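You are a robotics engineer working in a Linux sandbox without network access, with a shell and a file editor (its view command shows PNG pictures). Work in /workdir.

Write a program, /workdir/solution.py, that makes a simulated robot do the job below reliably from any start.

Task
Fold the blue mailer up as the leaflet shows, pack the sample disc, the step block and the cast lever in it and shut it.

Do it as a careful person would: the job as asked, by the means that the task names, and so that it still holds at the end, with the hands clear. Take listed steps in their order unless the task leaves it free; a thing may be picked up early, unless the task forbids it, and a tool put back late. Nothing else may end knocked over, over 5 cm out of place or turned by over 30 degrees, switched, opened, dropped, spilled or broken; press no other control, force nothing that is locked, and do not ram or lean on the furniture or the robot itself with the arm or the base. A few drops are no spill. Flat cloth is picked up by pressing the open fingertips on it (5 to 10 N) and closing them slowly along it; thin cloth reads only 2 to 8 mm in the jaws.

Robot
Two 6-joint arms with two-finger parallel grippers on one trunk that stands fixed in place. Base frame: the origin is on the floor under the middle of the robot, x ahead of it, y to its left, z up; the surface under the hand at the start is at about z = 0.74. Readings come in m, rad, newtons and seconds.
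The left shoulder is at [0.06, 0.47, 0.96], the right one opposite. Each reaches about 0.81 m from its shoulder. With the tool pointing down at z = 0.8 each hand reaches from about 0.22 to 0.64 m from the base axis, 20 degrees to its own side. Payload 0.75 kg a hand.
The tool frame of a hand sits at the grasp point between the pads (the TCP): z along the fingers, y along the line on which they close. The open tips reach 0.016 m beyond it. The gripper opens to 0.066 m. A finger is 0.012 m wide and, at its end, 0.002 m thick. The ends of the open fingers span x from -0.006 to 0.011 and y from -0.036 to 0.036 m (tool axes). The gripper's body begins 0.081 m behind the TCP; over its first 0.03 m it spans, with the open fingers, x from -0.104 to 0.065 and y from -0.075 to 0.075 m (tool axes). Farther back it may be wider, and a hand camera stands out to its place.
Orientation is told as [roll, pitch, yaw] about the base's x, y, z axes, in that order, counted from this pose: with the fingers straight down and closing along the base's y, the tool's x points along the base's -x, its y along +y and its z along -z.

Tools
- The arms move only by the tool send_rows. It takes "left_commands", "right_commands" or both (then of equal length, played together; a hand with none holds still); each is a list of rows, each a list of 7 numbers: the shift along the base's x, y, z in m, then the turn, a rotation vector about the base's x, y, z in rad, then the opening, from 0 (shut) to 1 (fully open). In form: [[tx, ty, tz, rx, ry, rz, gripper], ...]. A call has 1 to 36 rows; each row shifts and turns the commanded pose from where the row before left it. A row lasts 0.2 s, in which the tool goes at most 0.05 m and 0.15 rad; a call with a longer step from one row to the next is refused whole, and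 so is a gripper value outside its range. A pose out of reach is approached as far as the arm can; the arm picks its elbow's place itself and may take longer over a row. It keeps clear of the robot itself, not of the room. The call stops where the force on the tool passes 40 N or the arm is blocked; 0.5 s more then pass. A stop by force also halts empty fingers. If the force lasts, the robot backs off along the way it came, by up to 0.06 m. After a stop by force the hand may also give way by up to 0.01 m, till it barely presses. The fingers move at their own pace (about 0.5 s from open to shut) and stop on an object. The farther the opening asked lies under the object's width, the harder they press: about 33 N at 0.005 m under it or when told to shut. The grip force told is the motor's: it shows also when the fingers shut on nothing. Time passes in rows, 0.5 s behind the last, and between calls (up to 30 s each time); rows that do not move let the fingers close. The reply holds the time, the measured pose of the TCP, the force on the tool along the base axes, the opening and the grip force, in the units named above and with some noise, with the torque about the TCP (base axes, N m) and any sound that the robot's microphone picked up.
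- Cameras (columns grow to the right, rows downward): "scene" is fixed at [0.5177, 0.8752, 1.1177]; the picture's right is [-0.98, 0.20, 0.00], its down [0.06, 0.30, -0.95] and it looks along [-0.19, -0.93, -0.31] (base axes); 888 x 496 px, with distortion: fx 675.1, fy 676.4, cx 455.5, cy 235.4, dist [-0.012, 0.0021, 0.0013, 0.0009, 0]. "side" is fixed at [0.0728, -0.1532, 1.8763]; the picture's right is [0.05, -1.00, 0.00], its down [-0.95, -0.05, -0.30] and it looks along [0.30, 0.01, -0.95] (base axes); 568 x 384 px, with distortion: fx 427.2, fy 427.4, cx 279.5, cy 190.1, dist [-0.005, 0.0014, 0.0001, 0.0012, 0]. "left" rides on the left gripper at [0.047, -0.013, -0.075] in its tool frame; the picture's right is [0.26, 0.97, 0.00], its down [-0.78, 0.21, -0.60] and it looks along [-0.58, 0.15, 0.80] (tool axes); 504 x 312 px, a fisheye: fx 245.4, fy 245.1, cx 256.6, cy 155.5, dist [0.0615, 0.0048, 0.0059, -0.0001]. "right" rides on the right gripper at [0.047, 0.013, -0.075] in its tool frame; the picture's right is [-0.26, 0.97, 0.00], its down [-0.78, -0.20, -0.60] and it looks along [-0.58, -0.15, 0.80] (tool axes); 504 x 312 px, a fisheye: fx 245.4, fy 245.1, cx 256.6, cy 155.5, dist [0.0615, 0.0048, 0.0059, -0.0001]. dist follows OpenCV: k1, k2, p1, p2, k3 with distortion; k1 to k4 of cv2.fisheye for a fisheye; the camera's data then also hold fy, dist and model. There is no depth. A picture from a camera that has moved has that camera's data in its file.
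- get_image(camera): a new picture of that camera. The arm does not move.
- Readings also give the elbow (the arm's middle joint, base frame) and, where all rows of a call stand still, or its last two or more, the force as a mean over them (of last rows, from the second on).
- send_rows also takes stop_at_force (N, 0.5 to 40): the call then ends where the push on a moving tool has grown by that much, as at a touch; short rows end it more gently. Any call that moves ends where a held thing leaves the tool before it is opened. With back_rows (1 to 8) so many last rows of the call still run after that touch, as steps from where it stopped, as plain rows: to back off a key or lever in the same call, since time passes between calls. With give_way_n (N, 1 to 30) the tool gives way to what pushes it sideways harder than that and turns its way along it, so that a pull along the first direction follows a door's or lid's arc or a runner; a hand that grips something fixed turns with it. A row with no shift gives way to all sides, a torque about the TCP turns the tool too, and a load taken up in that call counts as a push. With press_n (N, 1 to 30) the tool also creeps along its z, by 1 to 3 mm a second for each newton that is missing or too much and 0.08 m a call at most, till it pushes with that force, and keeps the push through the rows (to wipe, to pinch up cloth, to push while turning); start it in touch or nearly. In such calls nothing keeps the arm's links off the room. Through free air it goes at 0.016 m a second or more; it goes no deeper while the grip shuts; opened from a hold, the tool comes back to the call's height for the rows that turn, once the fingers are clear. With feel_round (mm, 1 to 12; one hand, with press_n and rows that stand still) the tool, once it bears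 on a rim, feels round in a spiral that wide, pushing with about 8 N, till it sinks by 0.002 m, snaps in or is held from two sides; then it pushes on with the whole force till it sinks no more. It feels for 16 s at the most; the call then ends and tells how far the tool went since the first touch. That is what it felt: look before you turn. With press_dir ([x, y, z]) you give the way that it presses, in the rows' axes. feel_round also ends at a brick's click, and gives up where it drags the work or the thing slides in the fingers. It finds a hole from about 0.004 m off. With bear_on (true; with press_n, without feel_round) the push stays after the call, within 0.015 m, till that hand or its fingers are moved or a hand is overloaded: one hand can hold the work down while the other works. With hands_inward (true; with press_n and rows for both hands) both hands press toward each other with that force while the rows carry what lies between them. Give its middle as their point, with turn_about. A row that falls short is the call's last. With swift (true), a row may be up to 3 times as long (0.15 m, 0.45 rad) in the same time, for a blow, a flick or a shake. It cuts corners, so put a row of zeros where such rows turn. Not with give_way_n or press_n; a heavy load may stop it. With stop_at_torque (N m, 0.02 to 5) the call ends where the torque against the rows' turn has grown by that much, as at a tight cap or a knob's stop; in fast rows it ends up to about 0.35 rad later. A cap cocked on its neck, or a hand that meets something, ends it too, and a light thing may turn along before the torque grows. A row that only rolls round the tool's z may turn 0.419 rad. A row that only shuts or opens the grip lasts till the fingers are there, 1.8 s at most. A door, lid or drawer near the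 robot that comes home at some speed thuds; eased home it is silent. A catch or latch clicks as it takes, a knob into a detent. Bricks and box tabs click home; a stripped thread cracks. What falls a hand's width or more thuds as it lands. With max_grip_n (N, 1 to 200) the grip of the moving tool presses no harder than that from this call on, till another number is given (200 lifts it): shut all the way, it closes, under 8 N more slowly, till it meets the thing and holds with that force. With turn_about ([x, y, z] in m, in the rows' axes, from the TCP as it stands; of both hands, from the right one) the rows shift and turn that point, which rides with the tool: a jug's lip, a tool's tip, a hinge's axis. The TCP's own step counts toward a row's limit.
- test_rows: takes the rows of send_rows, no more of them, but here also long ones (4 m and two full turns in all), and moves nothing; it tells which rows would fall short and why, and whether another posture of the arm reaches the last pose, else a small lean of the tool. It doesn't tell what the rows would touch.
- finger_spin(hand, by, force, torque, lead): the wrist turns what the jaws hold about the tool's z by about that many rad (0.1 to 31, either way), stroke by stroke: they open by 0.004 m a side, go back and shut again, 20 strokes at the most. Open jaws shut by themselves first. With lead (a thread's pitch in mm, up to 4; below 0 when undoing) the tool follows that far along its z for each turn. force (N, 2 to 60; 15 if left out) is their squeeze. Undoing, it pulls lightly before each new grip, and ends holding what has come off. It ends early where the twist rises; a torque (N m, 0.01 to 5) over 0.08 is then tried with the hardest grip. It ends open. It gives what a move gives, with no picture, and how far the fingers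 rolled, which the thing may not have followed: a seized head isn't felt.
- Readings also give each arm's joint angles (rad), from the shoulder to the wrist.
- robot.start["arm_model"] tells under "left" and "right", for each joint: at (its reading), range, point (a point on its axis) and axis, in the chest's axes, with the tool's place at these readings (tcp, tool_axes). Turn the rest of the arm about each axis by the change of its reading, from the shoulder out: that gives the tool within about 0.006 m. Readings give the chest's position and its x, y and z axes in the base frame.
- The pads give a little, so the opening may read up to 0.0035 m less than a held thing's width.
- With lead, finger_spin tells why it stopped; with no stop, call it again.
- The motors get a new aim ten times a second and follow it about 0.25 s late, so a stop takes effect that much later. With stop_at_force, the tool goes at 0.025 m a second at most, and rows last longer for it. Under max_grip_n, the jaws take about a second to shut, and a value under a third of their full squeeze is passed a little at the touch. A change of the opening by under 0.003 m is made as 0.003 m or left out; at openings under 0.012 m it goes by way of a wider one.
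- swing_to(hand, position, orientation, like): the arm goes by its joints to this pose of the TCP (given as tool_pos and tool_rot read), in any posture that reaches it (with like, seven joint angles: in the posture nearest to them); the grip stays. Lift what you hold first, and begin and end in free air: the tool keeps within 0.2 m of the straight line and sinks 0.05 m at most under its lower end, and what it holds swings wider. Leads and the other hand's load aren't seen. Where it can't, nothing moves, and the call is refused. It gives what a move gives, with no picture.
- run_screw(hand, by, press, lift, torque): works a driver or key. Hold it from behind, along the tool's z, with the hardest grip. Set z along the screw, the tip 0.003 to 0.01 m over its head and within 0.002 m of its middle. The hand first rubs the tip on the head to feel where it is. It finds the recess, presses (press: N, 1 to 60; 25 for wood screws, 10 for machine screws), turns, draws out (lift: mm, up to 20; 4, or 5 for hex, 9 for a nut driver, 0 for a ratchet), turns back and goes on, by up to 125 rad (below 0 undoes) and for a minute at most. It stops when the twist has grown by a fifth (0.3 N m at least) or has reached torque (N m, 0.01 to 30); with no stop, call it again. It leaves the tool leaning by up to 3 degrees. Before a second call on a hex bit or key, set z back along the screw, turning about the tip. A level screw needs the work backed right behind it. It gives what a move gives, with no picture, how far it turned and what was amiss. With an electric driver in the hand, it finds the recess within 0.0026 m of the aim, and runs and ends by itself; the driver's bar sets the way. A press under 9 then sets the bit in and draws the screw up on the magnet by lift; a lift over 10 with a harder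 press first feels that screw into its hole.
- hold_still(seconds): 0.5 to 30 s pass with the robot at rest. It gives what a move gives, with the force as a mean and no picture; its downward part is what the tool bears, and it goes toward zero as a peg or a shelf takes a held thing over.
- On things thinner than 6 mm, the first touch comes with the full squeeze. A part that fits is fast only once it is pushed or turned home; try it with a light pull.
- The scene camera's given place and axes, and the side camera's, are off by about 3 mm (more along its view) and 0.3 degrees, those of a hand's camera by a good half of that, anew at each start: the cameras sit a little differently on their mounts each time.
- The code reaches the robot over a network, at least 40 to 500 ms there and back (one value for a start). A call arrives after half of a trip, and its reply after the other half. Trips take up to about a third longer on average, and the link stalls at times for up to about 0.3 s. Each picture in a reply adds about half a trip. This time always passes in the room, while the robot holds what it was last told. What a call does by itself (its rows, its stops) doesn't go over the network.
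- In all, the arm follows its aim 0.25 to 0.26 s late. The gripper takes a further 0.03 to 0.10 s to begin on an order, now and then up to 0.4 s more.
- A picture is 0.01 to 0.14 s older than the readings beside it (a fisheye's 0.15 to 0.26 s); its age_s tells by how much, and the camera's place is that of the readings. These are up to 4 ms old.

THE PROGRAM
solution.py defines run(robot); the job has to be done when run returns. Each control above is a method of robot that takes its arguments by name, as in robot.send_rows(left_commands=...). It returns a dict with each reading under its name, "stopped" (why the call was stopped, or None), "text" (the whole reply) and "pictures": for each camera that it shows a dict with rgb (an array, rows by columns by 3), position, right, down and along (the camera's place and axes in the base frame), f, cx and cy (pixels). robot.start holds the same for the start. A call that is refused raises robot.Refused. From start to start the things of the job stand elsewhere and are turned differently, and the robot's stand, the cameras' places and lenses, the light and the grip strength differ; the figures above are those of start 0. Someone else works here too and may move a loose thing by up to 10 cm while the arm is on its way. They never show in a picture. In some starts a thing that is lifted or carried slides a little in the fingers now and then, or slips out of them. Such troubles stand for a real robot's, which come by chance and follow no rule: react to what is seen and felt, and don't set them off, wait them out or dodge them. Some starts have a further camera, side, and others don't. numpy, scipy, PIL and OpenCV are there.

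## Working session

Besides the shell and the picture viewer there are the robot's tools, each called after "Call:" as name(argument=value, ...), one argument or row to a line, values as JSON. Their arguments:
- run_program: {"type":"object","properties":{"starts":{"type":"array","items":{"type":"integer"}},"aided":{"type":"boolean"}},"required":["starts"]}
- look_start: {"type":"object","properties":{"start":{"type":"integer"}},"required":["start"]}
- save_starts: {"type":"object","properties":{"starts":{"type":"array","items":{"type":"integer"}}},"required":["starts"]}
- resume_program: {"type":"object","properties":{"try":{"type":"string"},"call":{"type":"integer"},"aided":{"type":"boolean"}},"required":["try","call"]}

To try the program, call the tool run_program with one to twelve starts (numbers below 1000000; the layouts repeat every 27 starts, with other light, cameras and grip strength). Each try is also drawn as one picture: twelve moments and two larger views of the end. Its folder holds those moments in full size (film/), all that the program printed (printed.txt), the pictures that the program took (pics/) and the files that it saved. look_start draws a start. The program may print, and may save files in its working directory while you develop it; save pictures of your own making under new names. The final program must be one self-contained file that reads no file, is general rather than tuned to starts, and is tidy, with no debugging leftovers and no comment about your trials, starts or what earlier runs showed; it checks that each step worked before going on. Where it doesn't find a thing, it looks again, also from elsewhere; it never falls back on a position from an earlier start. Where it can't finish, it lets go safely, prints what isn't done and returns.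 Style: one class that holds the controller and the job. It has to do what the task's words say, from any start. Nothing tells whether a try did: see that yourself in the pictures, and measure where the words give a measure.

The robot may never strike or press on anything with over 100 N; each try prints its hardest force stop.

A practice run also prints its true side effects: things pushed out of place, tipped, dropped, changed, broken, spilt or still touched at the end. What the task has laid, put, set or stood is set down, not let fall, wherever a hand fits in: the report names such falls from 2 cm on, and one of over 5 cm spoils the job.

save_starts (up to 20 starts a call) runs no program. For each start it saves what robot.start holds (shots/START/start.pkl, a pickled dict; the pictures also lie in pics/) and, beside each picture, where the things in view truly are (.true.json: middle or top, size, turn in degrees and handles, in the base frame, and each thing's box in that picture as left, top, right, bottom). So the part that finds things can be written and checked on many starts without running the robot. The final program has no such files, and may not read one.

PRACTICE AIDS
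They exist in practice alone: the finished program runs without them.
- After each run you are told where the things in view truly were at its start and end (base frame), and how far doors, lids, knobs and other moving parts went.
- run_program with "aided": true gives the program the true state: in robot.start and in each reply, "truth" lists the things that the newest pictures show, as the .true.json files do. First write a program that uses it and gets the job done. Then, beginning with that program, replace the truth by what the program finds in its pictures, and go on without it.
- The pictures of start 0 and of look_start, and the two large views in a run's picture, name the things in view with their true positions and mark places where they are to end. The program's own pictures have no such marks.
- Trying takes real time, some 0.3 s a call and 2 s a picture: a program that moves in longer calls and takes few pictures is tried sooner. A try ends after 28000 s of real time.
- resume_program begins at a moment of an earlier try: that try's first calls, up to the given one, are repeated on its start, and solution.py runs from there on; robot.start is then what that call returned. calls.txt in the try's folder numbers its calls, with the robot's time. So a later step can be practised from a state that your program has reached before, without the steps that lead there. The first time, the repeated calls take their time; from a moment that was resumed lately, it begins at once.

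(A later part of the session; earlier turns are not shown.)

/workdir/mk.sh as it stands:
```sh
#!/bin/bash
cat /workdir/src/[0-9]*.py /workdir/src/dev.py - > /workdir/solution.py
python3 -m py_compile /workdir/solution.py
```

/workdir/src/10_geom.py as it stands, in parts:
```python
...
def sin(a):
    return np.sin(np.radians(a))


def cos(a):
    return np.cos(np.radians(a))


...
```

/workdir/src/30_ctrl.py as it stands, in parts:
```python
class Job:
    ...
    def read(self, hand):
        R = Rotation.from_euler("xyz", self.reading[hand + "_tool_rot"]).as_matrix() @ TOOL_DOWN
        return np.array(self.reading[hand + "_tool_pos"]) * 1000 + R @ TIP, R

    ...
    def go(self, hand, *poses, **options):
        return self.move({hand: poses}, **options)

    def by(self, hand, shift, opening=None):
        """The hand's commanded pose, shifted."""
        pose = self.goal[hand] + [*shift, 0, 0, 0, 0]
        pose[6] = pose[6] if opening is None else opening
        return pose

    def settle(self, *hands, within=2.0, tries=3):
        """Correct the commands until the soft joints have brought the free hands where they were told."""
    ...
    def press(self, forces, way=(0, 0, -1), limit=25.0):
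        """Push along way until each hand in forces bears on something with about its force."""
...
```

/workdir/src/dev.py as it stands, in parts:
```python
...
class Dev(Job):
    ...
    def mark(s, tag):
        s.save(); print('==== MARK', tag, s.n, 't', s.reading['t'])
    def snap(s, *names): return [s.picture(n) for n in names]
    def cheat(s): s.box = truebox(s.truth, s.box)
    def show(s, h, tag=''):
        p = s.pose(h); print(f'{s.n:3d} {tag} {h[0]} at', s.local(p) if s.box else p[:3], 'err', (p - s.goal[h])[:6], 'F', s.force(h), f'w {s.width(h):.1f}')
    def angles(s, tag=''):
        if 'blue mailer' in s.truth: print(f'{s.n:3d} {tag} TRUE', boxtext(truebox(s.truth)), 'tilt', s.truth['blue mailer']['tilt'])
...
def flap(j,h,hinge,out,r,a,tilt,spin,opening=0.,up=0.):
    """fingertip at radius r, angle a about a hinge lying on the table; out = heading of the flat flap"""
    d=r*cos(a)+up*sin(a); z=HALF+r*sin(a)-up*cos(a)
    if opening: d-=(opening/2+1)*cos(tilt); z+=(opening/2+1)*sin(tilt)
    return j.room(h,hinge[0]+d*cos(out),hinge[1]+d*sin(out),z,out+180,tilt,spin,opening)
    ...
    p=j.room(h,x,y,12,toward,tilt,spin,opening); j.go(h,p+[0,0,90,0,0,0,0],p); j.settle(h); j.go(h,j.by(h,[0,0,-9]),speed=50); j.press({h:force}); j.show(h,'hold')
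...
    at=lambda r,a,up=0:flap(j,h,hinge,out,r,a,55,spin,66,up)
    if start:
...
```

```bash
cd /workdir && cat runs/018_start20/printed.txt | cut -c1-200 | head -36
```

```text
resumed; hands differ by [ 0.1 -0.1  0.3] [-0.8 -0.4 -0.3]
104  l at [100.6 127.5   3.7] err [0.7 0.3 2.2 0.2 0.  0.1] F [-2.3  4.5  6.9] w 0.0
104  r at [ -95.  -133.4    5.4] err [ 5.7 -0.4  6.5  1.   0.6 -0.6] F [-3.2 -2.6  8.3] w 0.0
(370,50,90.0) 
105  TRUE (379,43,85.0)  tilt 0
105  l at [106.4 112.7   3.5] err [0. 0. 0. 0. 0. 0.] F [ 3.4  7.4 11.6] w 0.0
105  r at [-102.6 -135.8    5.4] err [0. 0. 0. 0. 0. 0.] F [-4.9 -4.7  8.3] w 0.0
107  TRUE (378,43,85.0)  tilt 0
107  l at [ 95.9 145.5  86.9] err [-15.9  -5.2  -6.6  -1.6   0.4  -2.6] F [ 0.5  0.8 -3.1] w 0.0
107  r at [ -83.  -126.5   75. ] err [ -9.    2.  -20.4  -1.4  -1.4   0.3] F [ 1.2  1.1 -2.1] w 0.0
==== MARK dragged 110 t 157.7
119 hold l at [31.9 -3.6  2.2] err [ 3.3 -3.4 10.5  0.7 -1.4  0.1] F [-7.2  8.9 19.1] w 0.0
124 table r at [-120.4   28.4   29.9] err [ 1.5 -0.4  2.2  0.5  0.2 -0.4] F [-2.  -3.6  6. ] w 65.6
126 butt r at [-110.    24.8   29.9] err [ 4.6 -6.2  2.1  0.8 -0.  -1.4] F [ -6.1 -12.5  12.4] w 65.2
126  TRUE (380,39,85.0)  tilt 0
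127 lift r at [-109.    25.3   34.3] err [ 4.2 -6.1 -5.8  0.6 -0.8 -0.8] F [ 3.2 -1.8 -5.1] w 66.0
127  TRUE (380,39,85.0) front=4 tilt 0
128 lift r at [-99.8  29.9  53.8] err [-0.1 -1.4 -1.8  0.3 -0.3 -0.2] F [-0.1 -1.2 -1.4] w 65.8
128  TRUE (381,39,85.0)  tilt 0
129 lift r at [-83.   28.2  73. ] err [ 1.7 -1.2 -3.9  0.1 -0.3 -0.3] F [-0.7 -0.1 -2.8] w 65.8
129  TRUE (381,39,85.0)  tilt 0
131 rest TRUE (381,39,85.0)  tilt 0
==== MARK picked 131 t 183.9
132  r at [-113.    30.8    8.5] err [-0.7  0.3  1.   0.4 -0.1  0.1] F [-1.7 -2.1  1.1] w 0.0
132  TRUE (381,39,85.0)  tilt 0
133  r at [-64.9  29.6  52.8] err [ 0.4 -0.5 -0.6  0.3 -0.3 -0.1] F [-1.8 -1.7  0.4] w 0.0
133 max TRUE (381,39,85.0)  tilt 0
135 rest TRUE (381,39,85.0)  tilt 0
136  r at [-28.6  30.1  38.8] err [-0.3 -1.7 -1.5  0.4 -0.4  0. ] F [-2.2 -2.7  1.4] w 0.0
136 max TRUE (381,39,85.0)  tilt 0
138 rest TRUE (381,39,85.0)  tilt 0
139  r at [-17.1  28.5  24. ] err [ 1.3 -1.6 -2.1  0.4 -0.3 -0.2] F [-0.6 -2.2  1.3] w 0.0
139 max TRUE (381,39,85.0)  tilt 0
141 rest TRUE (381,39,85.0)  tilt 0
142  r at [-12.8  29.8  16.1] err [ 0.1 -0.8 -1.6  0.3 -0.3 -0.1] F [-1.1 -2.2  2.2] w 0.0
142 max TRUE (381,39,85.0)  tilt 0
```

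```bash
cd /workdir && python3 - <<'EOF'
p='src/30_ctrl.py'; s=open(p).read()
s=s.replace(''' or "press_n" in options''','')
open(p,'w').write(s)
p='src/dev.py'; s=open(p).read()
s=s[:s.index("def pick(")]+'''def pick(j,h,hinge,out,r,spin,top=45,force=6,start=True):
    at=lambda r,a,up=0:flap(j,h,hinge,out,r,a,55,spin,66,up)
    if start:
        p=at(r+9,0,-7); j.go(h,p+[0,0,60,0,0,0,0],p); j.settle(h); j.go(h,j.by(h,[0,0,-7]),speed=50); j.press({h:3}); j.show(h,'table'); j.snap(h); j.cheat()
    z=j.goal[h][2]; p=at(r-8,0); p[2]=z; j.go(h,p,speed=40); j.show(h,'butt'); j.angles()
    way=lambda a:[-float(cos(out+j.box['yaw'])*cos(a)),-float(sin(out+j.box['yaw'])*cos(a)),-float(sin(a))]
    j.go(h,j.goal[h],rest=3,press_n=force,press_dir=way(0)); j.show(h,'preload'); j.angles()
    for seg in ((3,6,9,12,16,20),(25,30,35,40,top)):
        j.go(h,*[at(r-8,a) for a in seg],speed=40,press_n=force,press_dir=way(np.mean(seg))); j.show(h,'lift'); j.angles()
    j.go(h,at(r+30,top-5),at(r+35,12)); j.show(h); j.settle(h); j.snap(h); j.angles('rest'); j.cheat()
'''
open(p,'w').write(s)
EOF
./mk.sh <<'EOF'
def run(robot):
    j=Dev(robot,('018_start20',125)); j.snap('side'); j.cheat()
    h='right'; H=(-61.5,30)
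    pick(j,h,H,180,69.2,-90,start=False); j.mark('picked')
    if j.box['front']<10: return
    at=lambda r,a:flap(j,h,H,180,r,a,50,-90,0,3)
    j.go(h,at(95,5),at(52,10)); j.show(h); j.angles()
    for top in (90,135,155,165,172,180):
        j.go(h,*[at(52,a) for a in np.arange(20 if top==90 else 80,top,12)],at(52,top),speed=100); j.angles('max')
        j.go(h,*[at(52,a) for a in np.arange(top,75,-15)],at(54,60 if top>100 else 30),speed=100); j.snap('side'); j.angles('rest')
    j.mark('front')
EOF
```

```text
(no output)
```

Call:
resume_program(
  try="018_start20",
  call=125,
  aided=true,
)

```text
start 20: the program ran to its end; ended at 188 s after 10 calls; force stops 0; side effects: labbox is still touched; picture: runs/019_start20/film.png
truly, at the start (base frame, m): blue mailer middle [0.325, 0.051, 0.741], turned -93.0 degrees; sample disc middle [0.596, 0.25, 0.748], turned -76.0 degrees; blue mailer inside top [0.329, 0.051, 0.743], turned -93.0 degrees; step block middle [0.46, 0.274, 0.748], turned 102.0 degrees; cast lever middle [0.391, -0.224, 0.748], turned -147.0 degrees; blue mailer left inner wall middle [0.335, 0.259, 0.741], turned to 0.0 degrees (shut 90.0, open 0.0); blue mailer left wall top middle [0.333, 0.221, 0.741], turned to 0.0 degrees (shut 90.0, open 0.0); blue mailer left back ear middle [0.425, 0.168, 0.741], turned to 0.0 degrees (shut 90.0, open 0.0); blue mailer left outer wall middle [0.331, 0.184, 0.741], turned to 0.0 degrees (shut 90.0, open 0.0); blue mailer left lid wing middle [0.521, 0.154, 0.741], turned to 0.0 degrees (shut 90.0, open 0.0); blue mailer right outer wall middle [0.318, -0.082, 0.741], turned to 0.0 degrees (shut 90.0, open 0.0); blue mailer right front ear middle [0.224, -0.067, 0.741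], turned to -0.0 degrees (shut 90.0, open 0.0); blue mailer right wall top middle [0.316, -0.12, 0.741], turned to 0.0 degrees (shut 90.0, open 0.0); blue mailer right inner wall middle [0.314, -0.157, 0.741], turned to 0.0 degrees (shut 90.0, open 0.0); blue mailer left front ear middle [0.236, 0.178, 0.741], turned to -0.0 degrees (shut 90.0, open 0.0); blue mailer right back ear middle [0.413, -0.076, 0.741], turned to 0.0 degrees (shut 90.0, open 0.0)
truly, at the end (base frame, m): blue mailer middle [0.381, 0.039, 0.741], turned -5.0 degrees; sample disc middle [0.563, 0.426, 0.748], turned -76.0 degrees; blue mailer inside top [0.381, 0.043, 0.743], turned -5.0 degrees; step block middle [0.626, 0.34, 0.748], turned 100.0 degrees; cast lever middle [0.367, -0.402, 0.748], turned -148.0 degrees; blue mailer back wall middle [0.39, 0.135, 0.741], turned to 0.0 degrees (shut 90.0, open 0.0); blue mailer front wall middle [0.373, -0.056, 0.742], turned to 0.4 degrees (shut 90.0, open 0.0); blue mailer right back ear middle [0.511, 0.123, 0.742], turned to 0.0 degrees (shut 90.0, open 0.0); blue mailer left front ear middle [0.251, -0.044, 0.742], turned to 0.1 degrees (shut 90.0, open 0.0); blue mailer right outer wall middle [0.514, 0.027, 0.742], turned to 0.0 degrees (shut 90.0, open 0.0); blue mailer left back ear middle [0.267, 0.144, 0.742], turned to 0.0 degrees (shut 90.0, open 0.0); blue mailer left outer wall middle [0.249, 0.051, 0.741], turned to 0.0 degrees (shut 90.0, open 0.0); blue mailer lid middle [0.398, 0.229, 0.741], turned to -0.0 degrees (shut 90.0, open 0.0); blue mailer right wall top middle [0.551, 0.024, 0.742], turned to -0.3 degrees (shut 90.0, open 0.0); blue mailer right front ear middle [0.495, -0.066, 0.742], turned to 0.0 degrees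 (shut 90.0, open 0.0); blue mailer left wall top middle [0.211, 0.054, 0.742], turned to 0.0 degrees (shut 90.0, open 0.0)
truly, parts that move: blue mailer left inner wall turns from 90 (shut) to 0 (open) degrees: 0 at the start, 0 to 0 on the way, 0 at the end; blue mailer left wall top turns from 90 (shut) to 0 (open) degrees: 0 at the start, 0 to 0 on the way, 0 at the end; blue mailer left back ear turns from 90 (shut) to 0 (open) degrees: 0 at the start, -0.1 to 0 on the way, 0 at the end; blue mailer left outer wall turns from 90 (shut) to 0 (open) degrees: 0 at the start, 0 to 0 on the way, 0 at the end; blue mailer left lid wing turns from 90 (shut) to 0 (open) degrees: 0 at the start, 0 to 0.1 on the way, 0.1 at the end; blue mailer right outer wall turns from 90 (shut) to 0 (open) degrees: 0 at the start, 0 to 0 on the way, 0 at the end; blue mailer right front ear turns from 90 (shut) to 0 (open) degrees: -0 at the start, -0 to -0 on the way, 0 at the end; blue mailer right wall top turns from 90 (shut) to 0 (open) degrees: 0 at the start, -0.3 to 0 on the way, -0.3 at the end
resumed; hands differ by [-0.1  0.   0.1] [-0.3 -0.1  0.1]
127 butt r at [-109.7   24.5   29.9] err [ 4.9 -6.9  2.1  0.9  0.1 -1.5] F [ -6.9 -14.2  12.7] w 65.2
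127  TRUE (380,39,85.0)  tilt 0
128 preload r at [-109.4   24.4   29.8] err [ 5.  -6.6  2.   1.   0.1 -1.1] F [-0.8 -5.3  6.6] w 65.2
128  TRUE (381,39,85.0)  tilt 0
129 lift r at [-93.   30.7  44. ] err [-0.2  6.5 -6.1  0.2 -0.4 -0.4] F [-0.4  0.3 -1.1] w 65.8
129  TRUE (381,39,85.0)  tilt 0
130 lift r at [-67.9  28.7  59.1] err [  2.8  17.2 -13.4   0.4  -0.4  -0.3] F [ 0.9 -0.2 -2.3] w 65.8
130  TRUE (381,39,85.0)  tilt 0
131  r at [-125.3   29.9   43.2] err [ 1.7 18.6 -7.8  0.4  0.1 -0.3] F [ 1.2 -0.5  0.4] w 65.8
135 rest TRUE (381,39,85.0)  tilt 0
==== MARK picked 135 t 187.9
```

```bash
cd /workdir; ls; ls src dev runs | head -100; wc -l src/*.py dev/*.py; cat mk.sh
```

```text
__pycache__
dev
mk.sh
mont.py
pics
runs
shots
solution.py
src
start0
v
dev:
all.py
avg.npy
avg.py
cal.pkl
g.py
lib.py
model.py
tools.py

runs:
003_start0
004_start20
005_start20
006_start20
007_start20
008_start20
009_start20
010_start10
010_start20
011_start20
012_start20
012_start3
012_start41
013_start20
014_start20
015_start20
016_start20
017_start20
018_start20
019_start20

src:
10_geom.py
20_model.py
30_ctrl.py
40_steps.py
dev.py
  150 src/10_geom.py
  189 src/20_model.py
  171 src/30_ctrl.py
   24 src/40_steps.py
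   93 src/dev.py
    2 dev/all.py
   32 dev/avg.py
   16 dev/g.py
  114 dev/lib.py
  146 dev/model.py
   78 dev/tools.py
 1015 total
#!/bin/bash
cat /workdir/src/[0-9]*.py /workdir/src/dev.py - > /workdir/solution.py
python3 -m py_compile /workdir/solution.py
```

```bash
cd /workdir; cat src/10_geom.py src/20_model.py
```

```text
"""Fold the blue mailer, pack three parts in it and shut it.

Lengths are in mm and angles in degrees; only the calls to the robot use m and rad.
Box frame: origin under the middle of the base panel, x toward the lid, y to the left, z up.
A hand pose is [x, y, z, lean_x, lean_y, spin, opening]: the point between the fingertips, the
lean of the fingers from straight down, and the heading of the gripper's bulky side.
"""
from types import SimpleNamespace

import cv2
import numpy as np
from scipy.spatial.transform import Rotation

HANDS = ("left", "right")
SIDE = {"left": 1, "right": -1}
OTHER = {"left": "right", "right": "left"}
TABLE = 740.0
JAWS = 66.0
TIP = np.array([4.0, 0.0, 16.0])
TOOL_DOWN = np.diag([-1.0, 1.0, -1.0])
DEAD_BAND = np.array([0.12, 0.62, 0.33, 0.15, 0.25, 0.12])
UP = np.array([0.0, 0.0, 1.0])


def sin(a):
    return np.sin(np.radians(a))


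def cos(a):
    return np.cos(np.radians(a))


def heading(v):
    return float(np.degrees(np.arctan2(v[1], v[0])))


def wrap(a, middle=0.0, period=360.0):
    return (a - middle + period / 2) % period - period / 2 + middle


def unit(v):
    return np.asarray(v, float) / np.linalg.norm(v)


def turn(v):
    """Rotation matrix of a rotation vector in degrees."""
    return cv2.Rodrigues(np.radians(np.asarray(v, float)))[0]


def turn_of(R):
    return Rotation.from_matrix(R).as_rotvec(degrees=True)


# ---------------------------------------------------------------------------------- arms

def attitude(pose):
    return turn([pose[4], -pose[3], 0]) @ turn(UP * pose[5]) @ TOOL_DOWN


def pose_of(hand, tip, R, opening):
    z = R[:, 2]
    lean = z[:2] * np.degrees(np.arccos(np.clip(-z[2], -1, 1))) / (np.hypot(*z[:2]) + 1e-9)
    spin = heading(turn([-lean[1], lean[0], 0]) @ -R[:, 0])
    return np.array([*tip, *lean, wrap(spin, -40 * SIDE[hand]), opening])


def joint_axes(hand, tip, R):
    """Axis and a point on it for the six joints, from the shoulder out."""
    shoulder = np.array([60.0, 470.0 * SIDE[hand], 960.0])
    wrist = tip - R @ (TIP + [0, 0, 200])
    span = wrist - shoulder
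    reach = np.linalg.norm(span)
    out = unit([span[0], span[1], 0])
    rise = np.arcsin(span[2] / reach) + np.arccos(min(1.0, (reach ** 2 + 306 ** 2 - 300 ** 2) / (612 * reach)))
    elbow = shoulder + 306 * (out * np.cos(rise) + UP * np.sin(rise))
    across, forearm = np.cross(UP, out), unit(wrist - elbow)
    return [(UP, shoulder), (across, shoulder), (across, elbow), (forearm, wrist),
            (unit(np.cross(forearm, R[:, 2])), wrist), (R[:, 2], wrist)]


def true_frame(hand, tip, R, offsets):
    """Where a hand that reads (tip, R) is, given the errors of its joint readings."""
    for (axis, point), offset in reversed(list(zip(joint_axes(hand, tip, R), offsets))):
        Q = turn(axis * offset)
        tip, R = point + Q @ (tip - point), Q @ R
    return tip, R


def read_frame(hand, tip, R, offsets):
    """The inverse of true_frame."""
    p, Q = tip, R
    for _ in range(4):
        p1, Q1 = true_frame(hand, p, Q, offsets)
        p, Q = p + tip - p1, R @ Q1.T @ Q
    return p, Q


# ------------------------------------------------------------------------------- cameras

def make_camera(data):
    u, _, v = np.linalg.svd(np.stack([data["right"], data["down"], data["along"]], 1))
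    rgb = np.asarray(data["rgb"])
    smooth = cv2.GaussianBlur(rgb.astype(np.float32), (0, 0), 0.7)
    light = smooth.mean(-1)
    blue = (smooth[..., 2] - smooth[..., 0]) / (3 * light + 20)
    blue /= np.percentile(blue[blue > 0.13], 60) if (blue > 0.13).sum() > 50 else 0.25
    dark = (light < 0.4 * np.percentile(light, 90)) & (np.abs(blue) < 0.4)
    return SimpleNamespace(p=np.array(data["position"]) * 1000, R=u @ v, rgb=rgb, light=light, blue=blue,
                           dark=dark.astype(np.float32), fisheye=data.get("model") == "fisheye",
                           f=np.array([data["f"], data.get("fy", data["f"])]),
                           c=np.array([data["cx"], data["cy"]]), k=np.array(data.get("dist", [0.0] * 5), float))


def shifted(cam, twist):
    """The camera moved by twist: a shift, and a turn about its pivot."""
    Q = turn(twist[3:])
    return SimpleNamespace(**{**vars(cam), "R": Q @ cam.R, "p": cam.pivot + Q @ (cam.p - cam.pivot) + twist[:3]})


def project(cam, points):
    q, k = (points - cam.p) @ cam.R, cam.k
    if cam.fisheye:
        r = np.hypot(q[..., :1], q[..., 1:2]) + 1e-9
        t = np.arctan2(r, q[..., 2:])
        return cam.c + cam.f * q[..., :2] * t * np.polyval([*k[3::-1], 1], t * t) / r
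    a, b = np.moveaxis(q[..., :2] / np.maximum(q[..., 2:], 1.0), -1, 0)
    r2 = np.minimum(a * a + b * b, 2.0)
    g = np.polyval([k[4], k[1], k[0], 1], r2)
    return cam.c + cam.f * np.stack([a * g + 2 * k[2] * a * b + k[3] * (r2 + 2 * a * a),
                                     b * g + k[2] * (r2 + 2 * b * b) + 2 * k[3] * a * b], -1)


def rays(cam, pixels):
    m = (np.asarray(pixels, float) - cam.c) / cam.f
    if cam.fisheye:
        d = np.linalg.norm(m, axis=1, keepdims=True) + 1e-9
        t = d
        for _ in range(10):
            t = d / np.polyval([*cam.k[3::-1], 1], t * t)
        return np.c_[np.sin(t) * m / d, np.cos(t)] @ cam.R.T
    q = np.c_[cv2.undistortPoints(m[:, None], np.eye(3), cam.k)[:, 0], np.ones(len(m))]
    return q / np.linalg.norm(q, axis=1, keepdims=True) @ cam.R.T


def sample(image, pixels, outside=None):
    q = pixels.astype(np.float32)
    border = dict(borderMode=cv2.BORDER_REPLICATE) if outside is None else dict(borderValue=outside)
    return cv2.remap(image, q[..., 0], q[..., 1], cv2.INTER_LINEAR, **border)


# -------------------------------------------------------------------------------- mailer

HALF = 1.4


def mailer_panels():
    """For each panel of the flat blank: its parent, a point and the axis of its crease, its outline."""
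    table = {
        "base": (None, (0, 0), (0, 0), [(-61.5, -98.3), (61.5, -98.3), (61.5, 98.3), (-61.5, 98.3)]),
        "front": ("base", (-61.5, 0), (0, 1), [(-61.5, -95), (-61.5, 95), (-130.7, 95), (-130.7, -95)]),
        "back": ("base", (61.5, 0), (0, -1), [(61.5, -95), (130.7, -95), (130.7, 95), (61.5, 95)]),
        "lid": ("back", (130.7, 0), (0, -1), [(130.7, -87.2), (250.4, -87.2), (250.4, 87.2), (130.7, 87.2)]),
        "tuck": ("lid", (250.4, 0), (0, -1), [(250.4, -82.5), (291, -82.5), (302, -79.5), (310, -71.5), (313, -60.5),
                                              (313, 60.5), (310, 71.5), (302, 79.5), (291, 82.5), (250.4, 82.5)])}
    ear = [(65, 95), (128.5, 95), (126, 128.5), (112.5, 152.5), (68, 152.5), (65, 149)]
    for hand, s in SIDE.items():
        for name, parent, y, outline in (
                ("outer", "base", 98.3, [(-63, 98.3), (63, 98.3), (63, 167.2), (-63, 167.2)]),
                ("top", hand + " outer", 167.2, [(-58.5, 167.2), (58.5, 167.2), (58.5, 174.1), (-58.5, 174.1)]),
                ("inner", hand + " top", 174.1, [(-58.5, 174.1), (58.5, 174.1), (55.7, 242), (-55.7, 242)]),
                ("back ear", "back", 95, ear),
                ("front ear", "front", 95, [(-a, b) for a, b in ear]),
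                ("wing", "lid", 87.2, [(134.5, 87.2), (243.5, 87.2), (222.5, 147), (184.5, 147), (165, 132),
                                       (152, 119), (143, 108), (137, 97)])):
            table[f"{hand} {name}"] = (parent, (0, s * y), (s, 0), [(a, s * b) for a, b in outline])
    panels = {}
    for name, (parent, point, axis, outline) in table.items():
        corners = np.array(outline, float)
        if cv2.contourArea(corners.astype(np.float32), True) < 0:
            corners = corners[::-1]
        panels[name] = SimpleNamespace(parent=parent, point=np.array([*point, 0.0]), axis=np.array([*axis, 0.0]),
                                       corners=corners, chain=[name] + (panels[parent].chain if parent else []))
    return panels


def edge_samples(step=5.0):
    """Points along all panel edges: panel index, place and direction on the flat blank."""
    rows = []
    for i, panel in enumerate(PANELS.values()):
        for a, b in zip(panel.corners, np.roll(panel.corners, -1, 0)):
            n = max(1, int(np.linalg.norm(b - a) / step))
            rows += [(i, *(a + (b - a) * (j + 0.5) / n), 0, *unit(b - a), 0) for j in range(n)]
    rows = np.array(rows)
    return rows[:, 0].astype(int), rows[:, 1:4], rows[:, 4:]


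PANELS = mailer_panels()
NAMES = list(PANELS)
EDGE_PANEL, EDGE_POINT, EDGE_WAY = edge_samples()


def panel_frames(box):
    """Rotations and shifts that take points of the flat blank to the room, one for each panel."""
    Rs, ts = [turn(UP * box["yaw"])], [np.array([box["x"], box["y"], TABLE + HALF])]
    for name in NAMES[1:]:
        panel = PANELS[name]
        R, t = Rs[NAMES.index(panel.parent)], ts[NAMES.index(panel.parent)]
        Q = turn(panel.axis * box[name])
        Rs.append(R @ Q)
        ts.append(t + R @ (panel.point - Q @ panel.point))
    return np.array(Rs), np.array(ts)


def first_hit(frames, origin, directions, grow=0.0):
    """Distance to the first panel on each ray, and that panel's index or -1."""
    depth, who = np.full(len(directions), np.inf), np.full(len(directions), -1)
    for i, (R, t, panel) in enumerate(zip(*frames, PANELS.values())):
        a, d = R.T @ (origin - t), directions @ R
        s = (np.sign(a[2]) * HALF - a[2]) / np.where(np.abs(d[:, 2]) < 1e-9, 1e-9, d[:, 2])
        edges = np.roll(panel.corners, -1, 0) - panel.corners
        normals = edges[:, ::-1] * [1, -1] / np.linalg.norm(edges, axis=1, keepdims=True)
        beyond = (a[:2] + s[:, None] * d[:, :2]) @ normals.T - (panel.corners * normals).sum(1)
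        hit = (s > 0) & (s < depth) & (beyond.max(1) < grow)
        depth[hit], who[hit] = s[hit], i
    return depth, who


def visible_edges(frames, cam):
    """The edge points that the camera sees, with their pixels and outward normals in the picture."""
    Rs, ts = frames
    facing = np.sign(np.einsum("nj,nj->n", Rs[:, :, 2], cam.p - ts))[EDGE_PANEL, None]
    points = np.einsum("nij,nj->ni", Rs[EDGE_PANEL], EDGE_POINT + facing * HALF * UP) + ts[EDGE_PANEL]
    pixels = project(cam, points)
    way = project(cam, points + np.einsum("nij,nj->ni", Rs[EDGE_PANEL], EDGE_WAY)) - pixels
    normals = way[:, ::-1] * [-1, 1] * facing / (np.linalg.norm(way, axis=1, keepdims=True) + 1e-9)
    keep = (pixels > 3).all(1) & (pixels < np.array(cam.light.shape[::-1]) - 4).all(1) & ((points - cam.p) @ cam.R[:, 2] > 10)
    edges = SimpleNamespace(panel=EDGE_PANEL[keep], points=points[keep], pixels=pixels[keep], normals=normals[keep])
    if not keep.any():
        return None
    distance = np.linalg.norm(edges.points - cam.p, axis=1)
    seen = first_hit(frames, cam.p, (edges.points - cam.p) / distance[:, None])[0] > distance - 4
    seen &= first_hit(frames, cam.p, rays(cam, edges.pixels - 2 * edges.normals))[1] >= 0
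    seen &= first_hit(frames, cam.p, rays(cam, edges.pixels + 3 * edges.normals), 1.5)[1] < 0
    return SimpleNamespace(**{k: v[seen] for k, v in vars(edges).items()}) if seen.any() else None


def edge_offsets(cam, edges, reach):
    """How far along its normal each edge point is from the nearest rim of blue card; nan where there is none."""
    steps = np.arange(-reach - 5, reach + 5.1)
    lines = edges.pixels[:, None] + steps[None, :, None] * edges.normals[:, None]
    blue, dark = sample(cam.blue, lines), sample(cam.dark, lines)
    k = np.arange(4, len(steps) - 6)
    rim = ((blue[:, k] >= 0.5) & (blue[:, k + 1] < 0.5) & (blue[:, k - 2] > 0.6) & (blue[:, k + 3] < 0.35)
           & (dark[:, k + 4] + dark[:, k + 6] < 1.2))
    offsets = np.where(rim, steps[k] + (blue[:, k] - 0.5) / np.maximum(blue[:, k] - blue[:, k + 1], 1e-6), 1e9)
    nearest = offsets[np.arange(len(offsets)), np.abs(offsets).argmin(1)]
    middle = len(steps) // 2
    return np.where(nearest < 1e8, nearest, np.nan), (dark[:, middle - 2] < 0.5) & (dark[:, middle + 4] < 0.5)


def fit_mailer(box, free, cams, shared=(), reaches=(20, 12, 8, 5, 3, 3)):
    """Fit the mailer's outline to pictures.

    free gives the spread of each quantity of box that may change, shared the spread of unknowns that move
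    the cameras through each camera's matrix `lever`. Each camera may also move by its own `slack`.
    """
    keys, n = list(free), len(free) + len(shared)
    spread = np.concatenate([list(free.values()), shared] + [cam.slack for cam in cams])
    x = np.zeros(len(spread))
    for reach in reaches:
        now = {**box, **{k: box[k] + d for k, d in zip(keys, x * spread)}}
        frames = Rs, ts = panel_frames(now)
        rows, misses, expected = [np.zeros((0, len(x)))], [np.zeros(0)], 0
        for j, cam in enumerate(cams):
            lever = np.zeros((6, len(x)))
            lever[:, n + 6 * j:n + 6 * j + 6] = np.eye(6)
            if len(shared):
                lever[:, len(keys):n] = cam.lever
            cam = shifted(cam, lever @ (x * spread))
            edges = visible_edges(frames, cam)
            if edges is None:
                continue
            miss, clear = edge_offsets(cam, edges, reach)
            expected += clear.sum()
            slope = np.stack([((project(cam, edges.points + e) - edges.pixels) * edges.normals).sum(1)
                              for e in np.eye(3) * 0.1], 1) * 10
            J = -np.c_[slope, np.radians(np.cross(edges.points - cam.pivot, slope))] @ lever
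            for i, key in enumerate(keys):
                if key in ("x", "y"):
                    J[:, i] = slope[:, "xy".index(key)]
                elif key == "yaw":
                    J[:, i] = np.radians(np.cross(edges.points - ts[0], slope)[:, 2])
                else:
                    m, panel = NAMES.index(key), PANELS[key]
                    carried = np.array([key in p.chain for p in PANELS.values()])[edges.panel]
                    arm = edges.points - Rs[m] @ panel.point - ts[m]
                    J[:, i] = np.radians(np.cross(arm, slope) @ Rs[m] @ panel.axis) * carried
            rows.append(J[np.isfinite(miss)] * spread)
            misses.append(miss[np.isfinite(miss)])
        J, miss, step, scale = np.concatenate(rows), np.concatenate(misses), np.zeros(len(x)), max(reach / 4, 0.8)
        for _ in range(6):
            weight = 1 / (1 + ((miss - J @ step) / scale) ** 2) / (3 * scale) ** 2
            H = J.T @ (J * weight[:, None]) + np.eye(len(x))
            step = np.linalg.solve(H, J.T @ (weight * miss) - x)
        x += step
    good = int((np.abs(miss - J @ step) < 1.5).sum())
    return SimpleNamespace(box={**box, **{k: float(box[k] + d) for k, d in zip(keys, x * spread)}},
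                           shared=(x * spread)[len(keys):n], good=good, share=good / max(expected, 1),
                           doubt=dict(zip(keys, np.sqrt(np.diag(np.linalg.inv(H))) * spread)))


def table_map(cam, z, step):
    """A grid over the table at height z, and its pixels."""
    x, y = np.meshgrid(np.arange(40, 950, step), np.arange(-650, 650, step), indexing="ij")
    points = np.stack([x, y, np.full_like(x, z)], -1).astype(float)
    pixels = project(cam, points)
    pixels[(points - cam.p) @ cam.R[:, 2] < 10] = -9
    return points, pixels


def search_blank(cams, step=5):
    """Place and heading of the flat blank, by sliding its shape over a top view of all that is blue."""
    votes = 0
    for cam in cams:
        points, pixels = table_map(cam, TABLE + 2 * HALF, step)
        votes = votes + sample(np.where(cam.blue > 0.5, 1, cam.dark - 1).astype(np.float32), pixels, 0)
    size = 330 // step
    votes = cv2.copyMakeBorder(votes, *[size] * 4, cv2.BORDER_CONSTANT, value=0)
    best = (-np.inf,)
    for yaw in range(-180, 180, 3):
        shape = np.zeros((2 * size + 1,) * 2, np.float32)
        for panel in PANELS.values():
            corners = (panel.corners @ turn(UP * yaw)[:2, :2].T)[:, ::-1] / step + size
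            cv2.fillConvexPoly(shape, np.round(corners * 16).astype(np.int32), 1.0, shift=4)
        _, score, _, (j, i) = cv2.minMaxLoc(cv2.matchTemplate(votes, shape, cv2.TM_CCORR))
        best = max(best, (score, *points[i, j, :2], yaw))
    return {**dict.fromkeys(NAMES[1:], 0.0), **dict(zip(("x", "y", "yaw"), map(float, best[1:])))}
```

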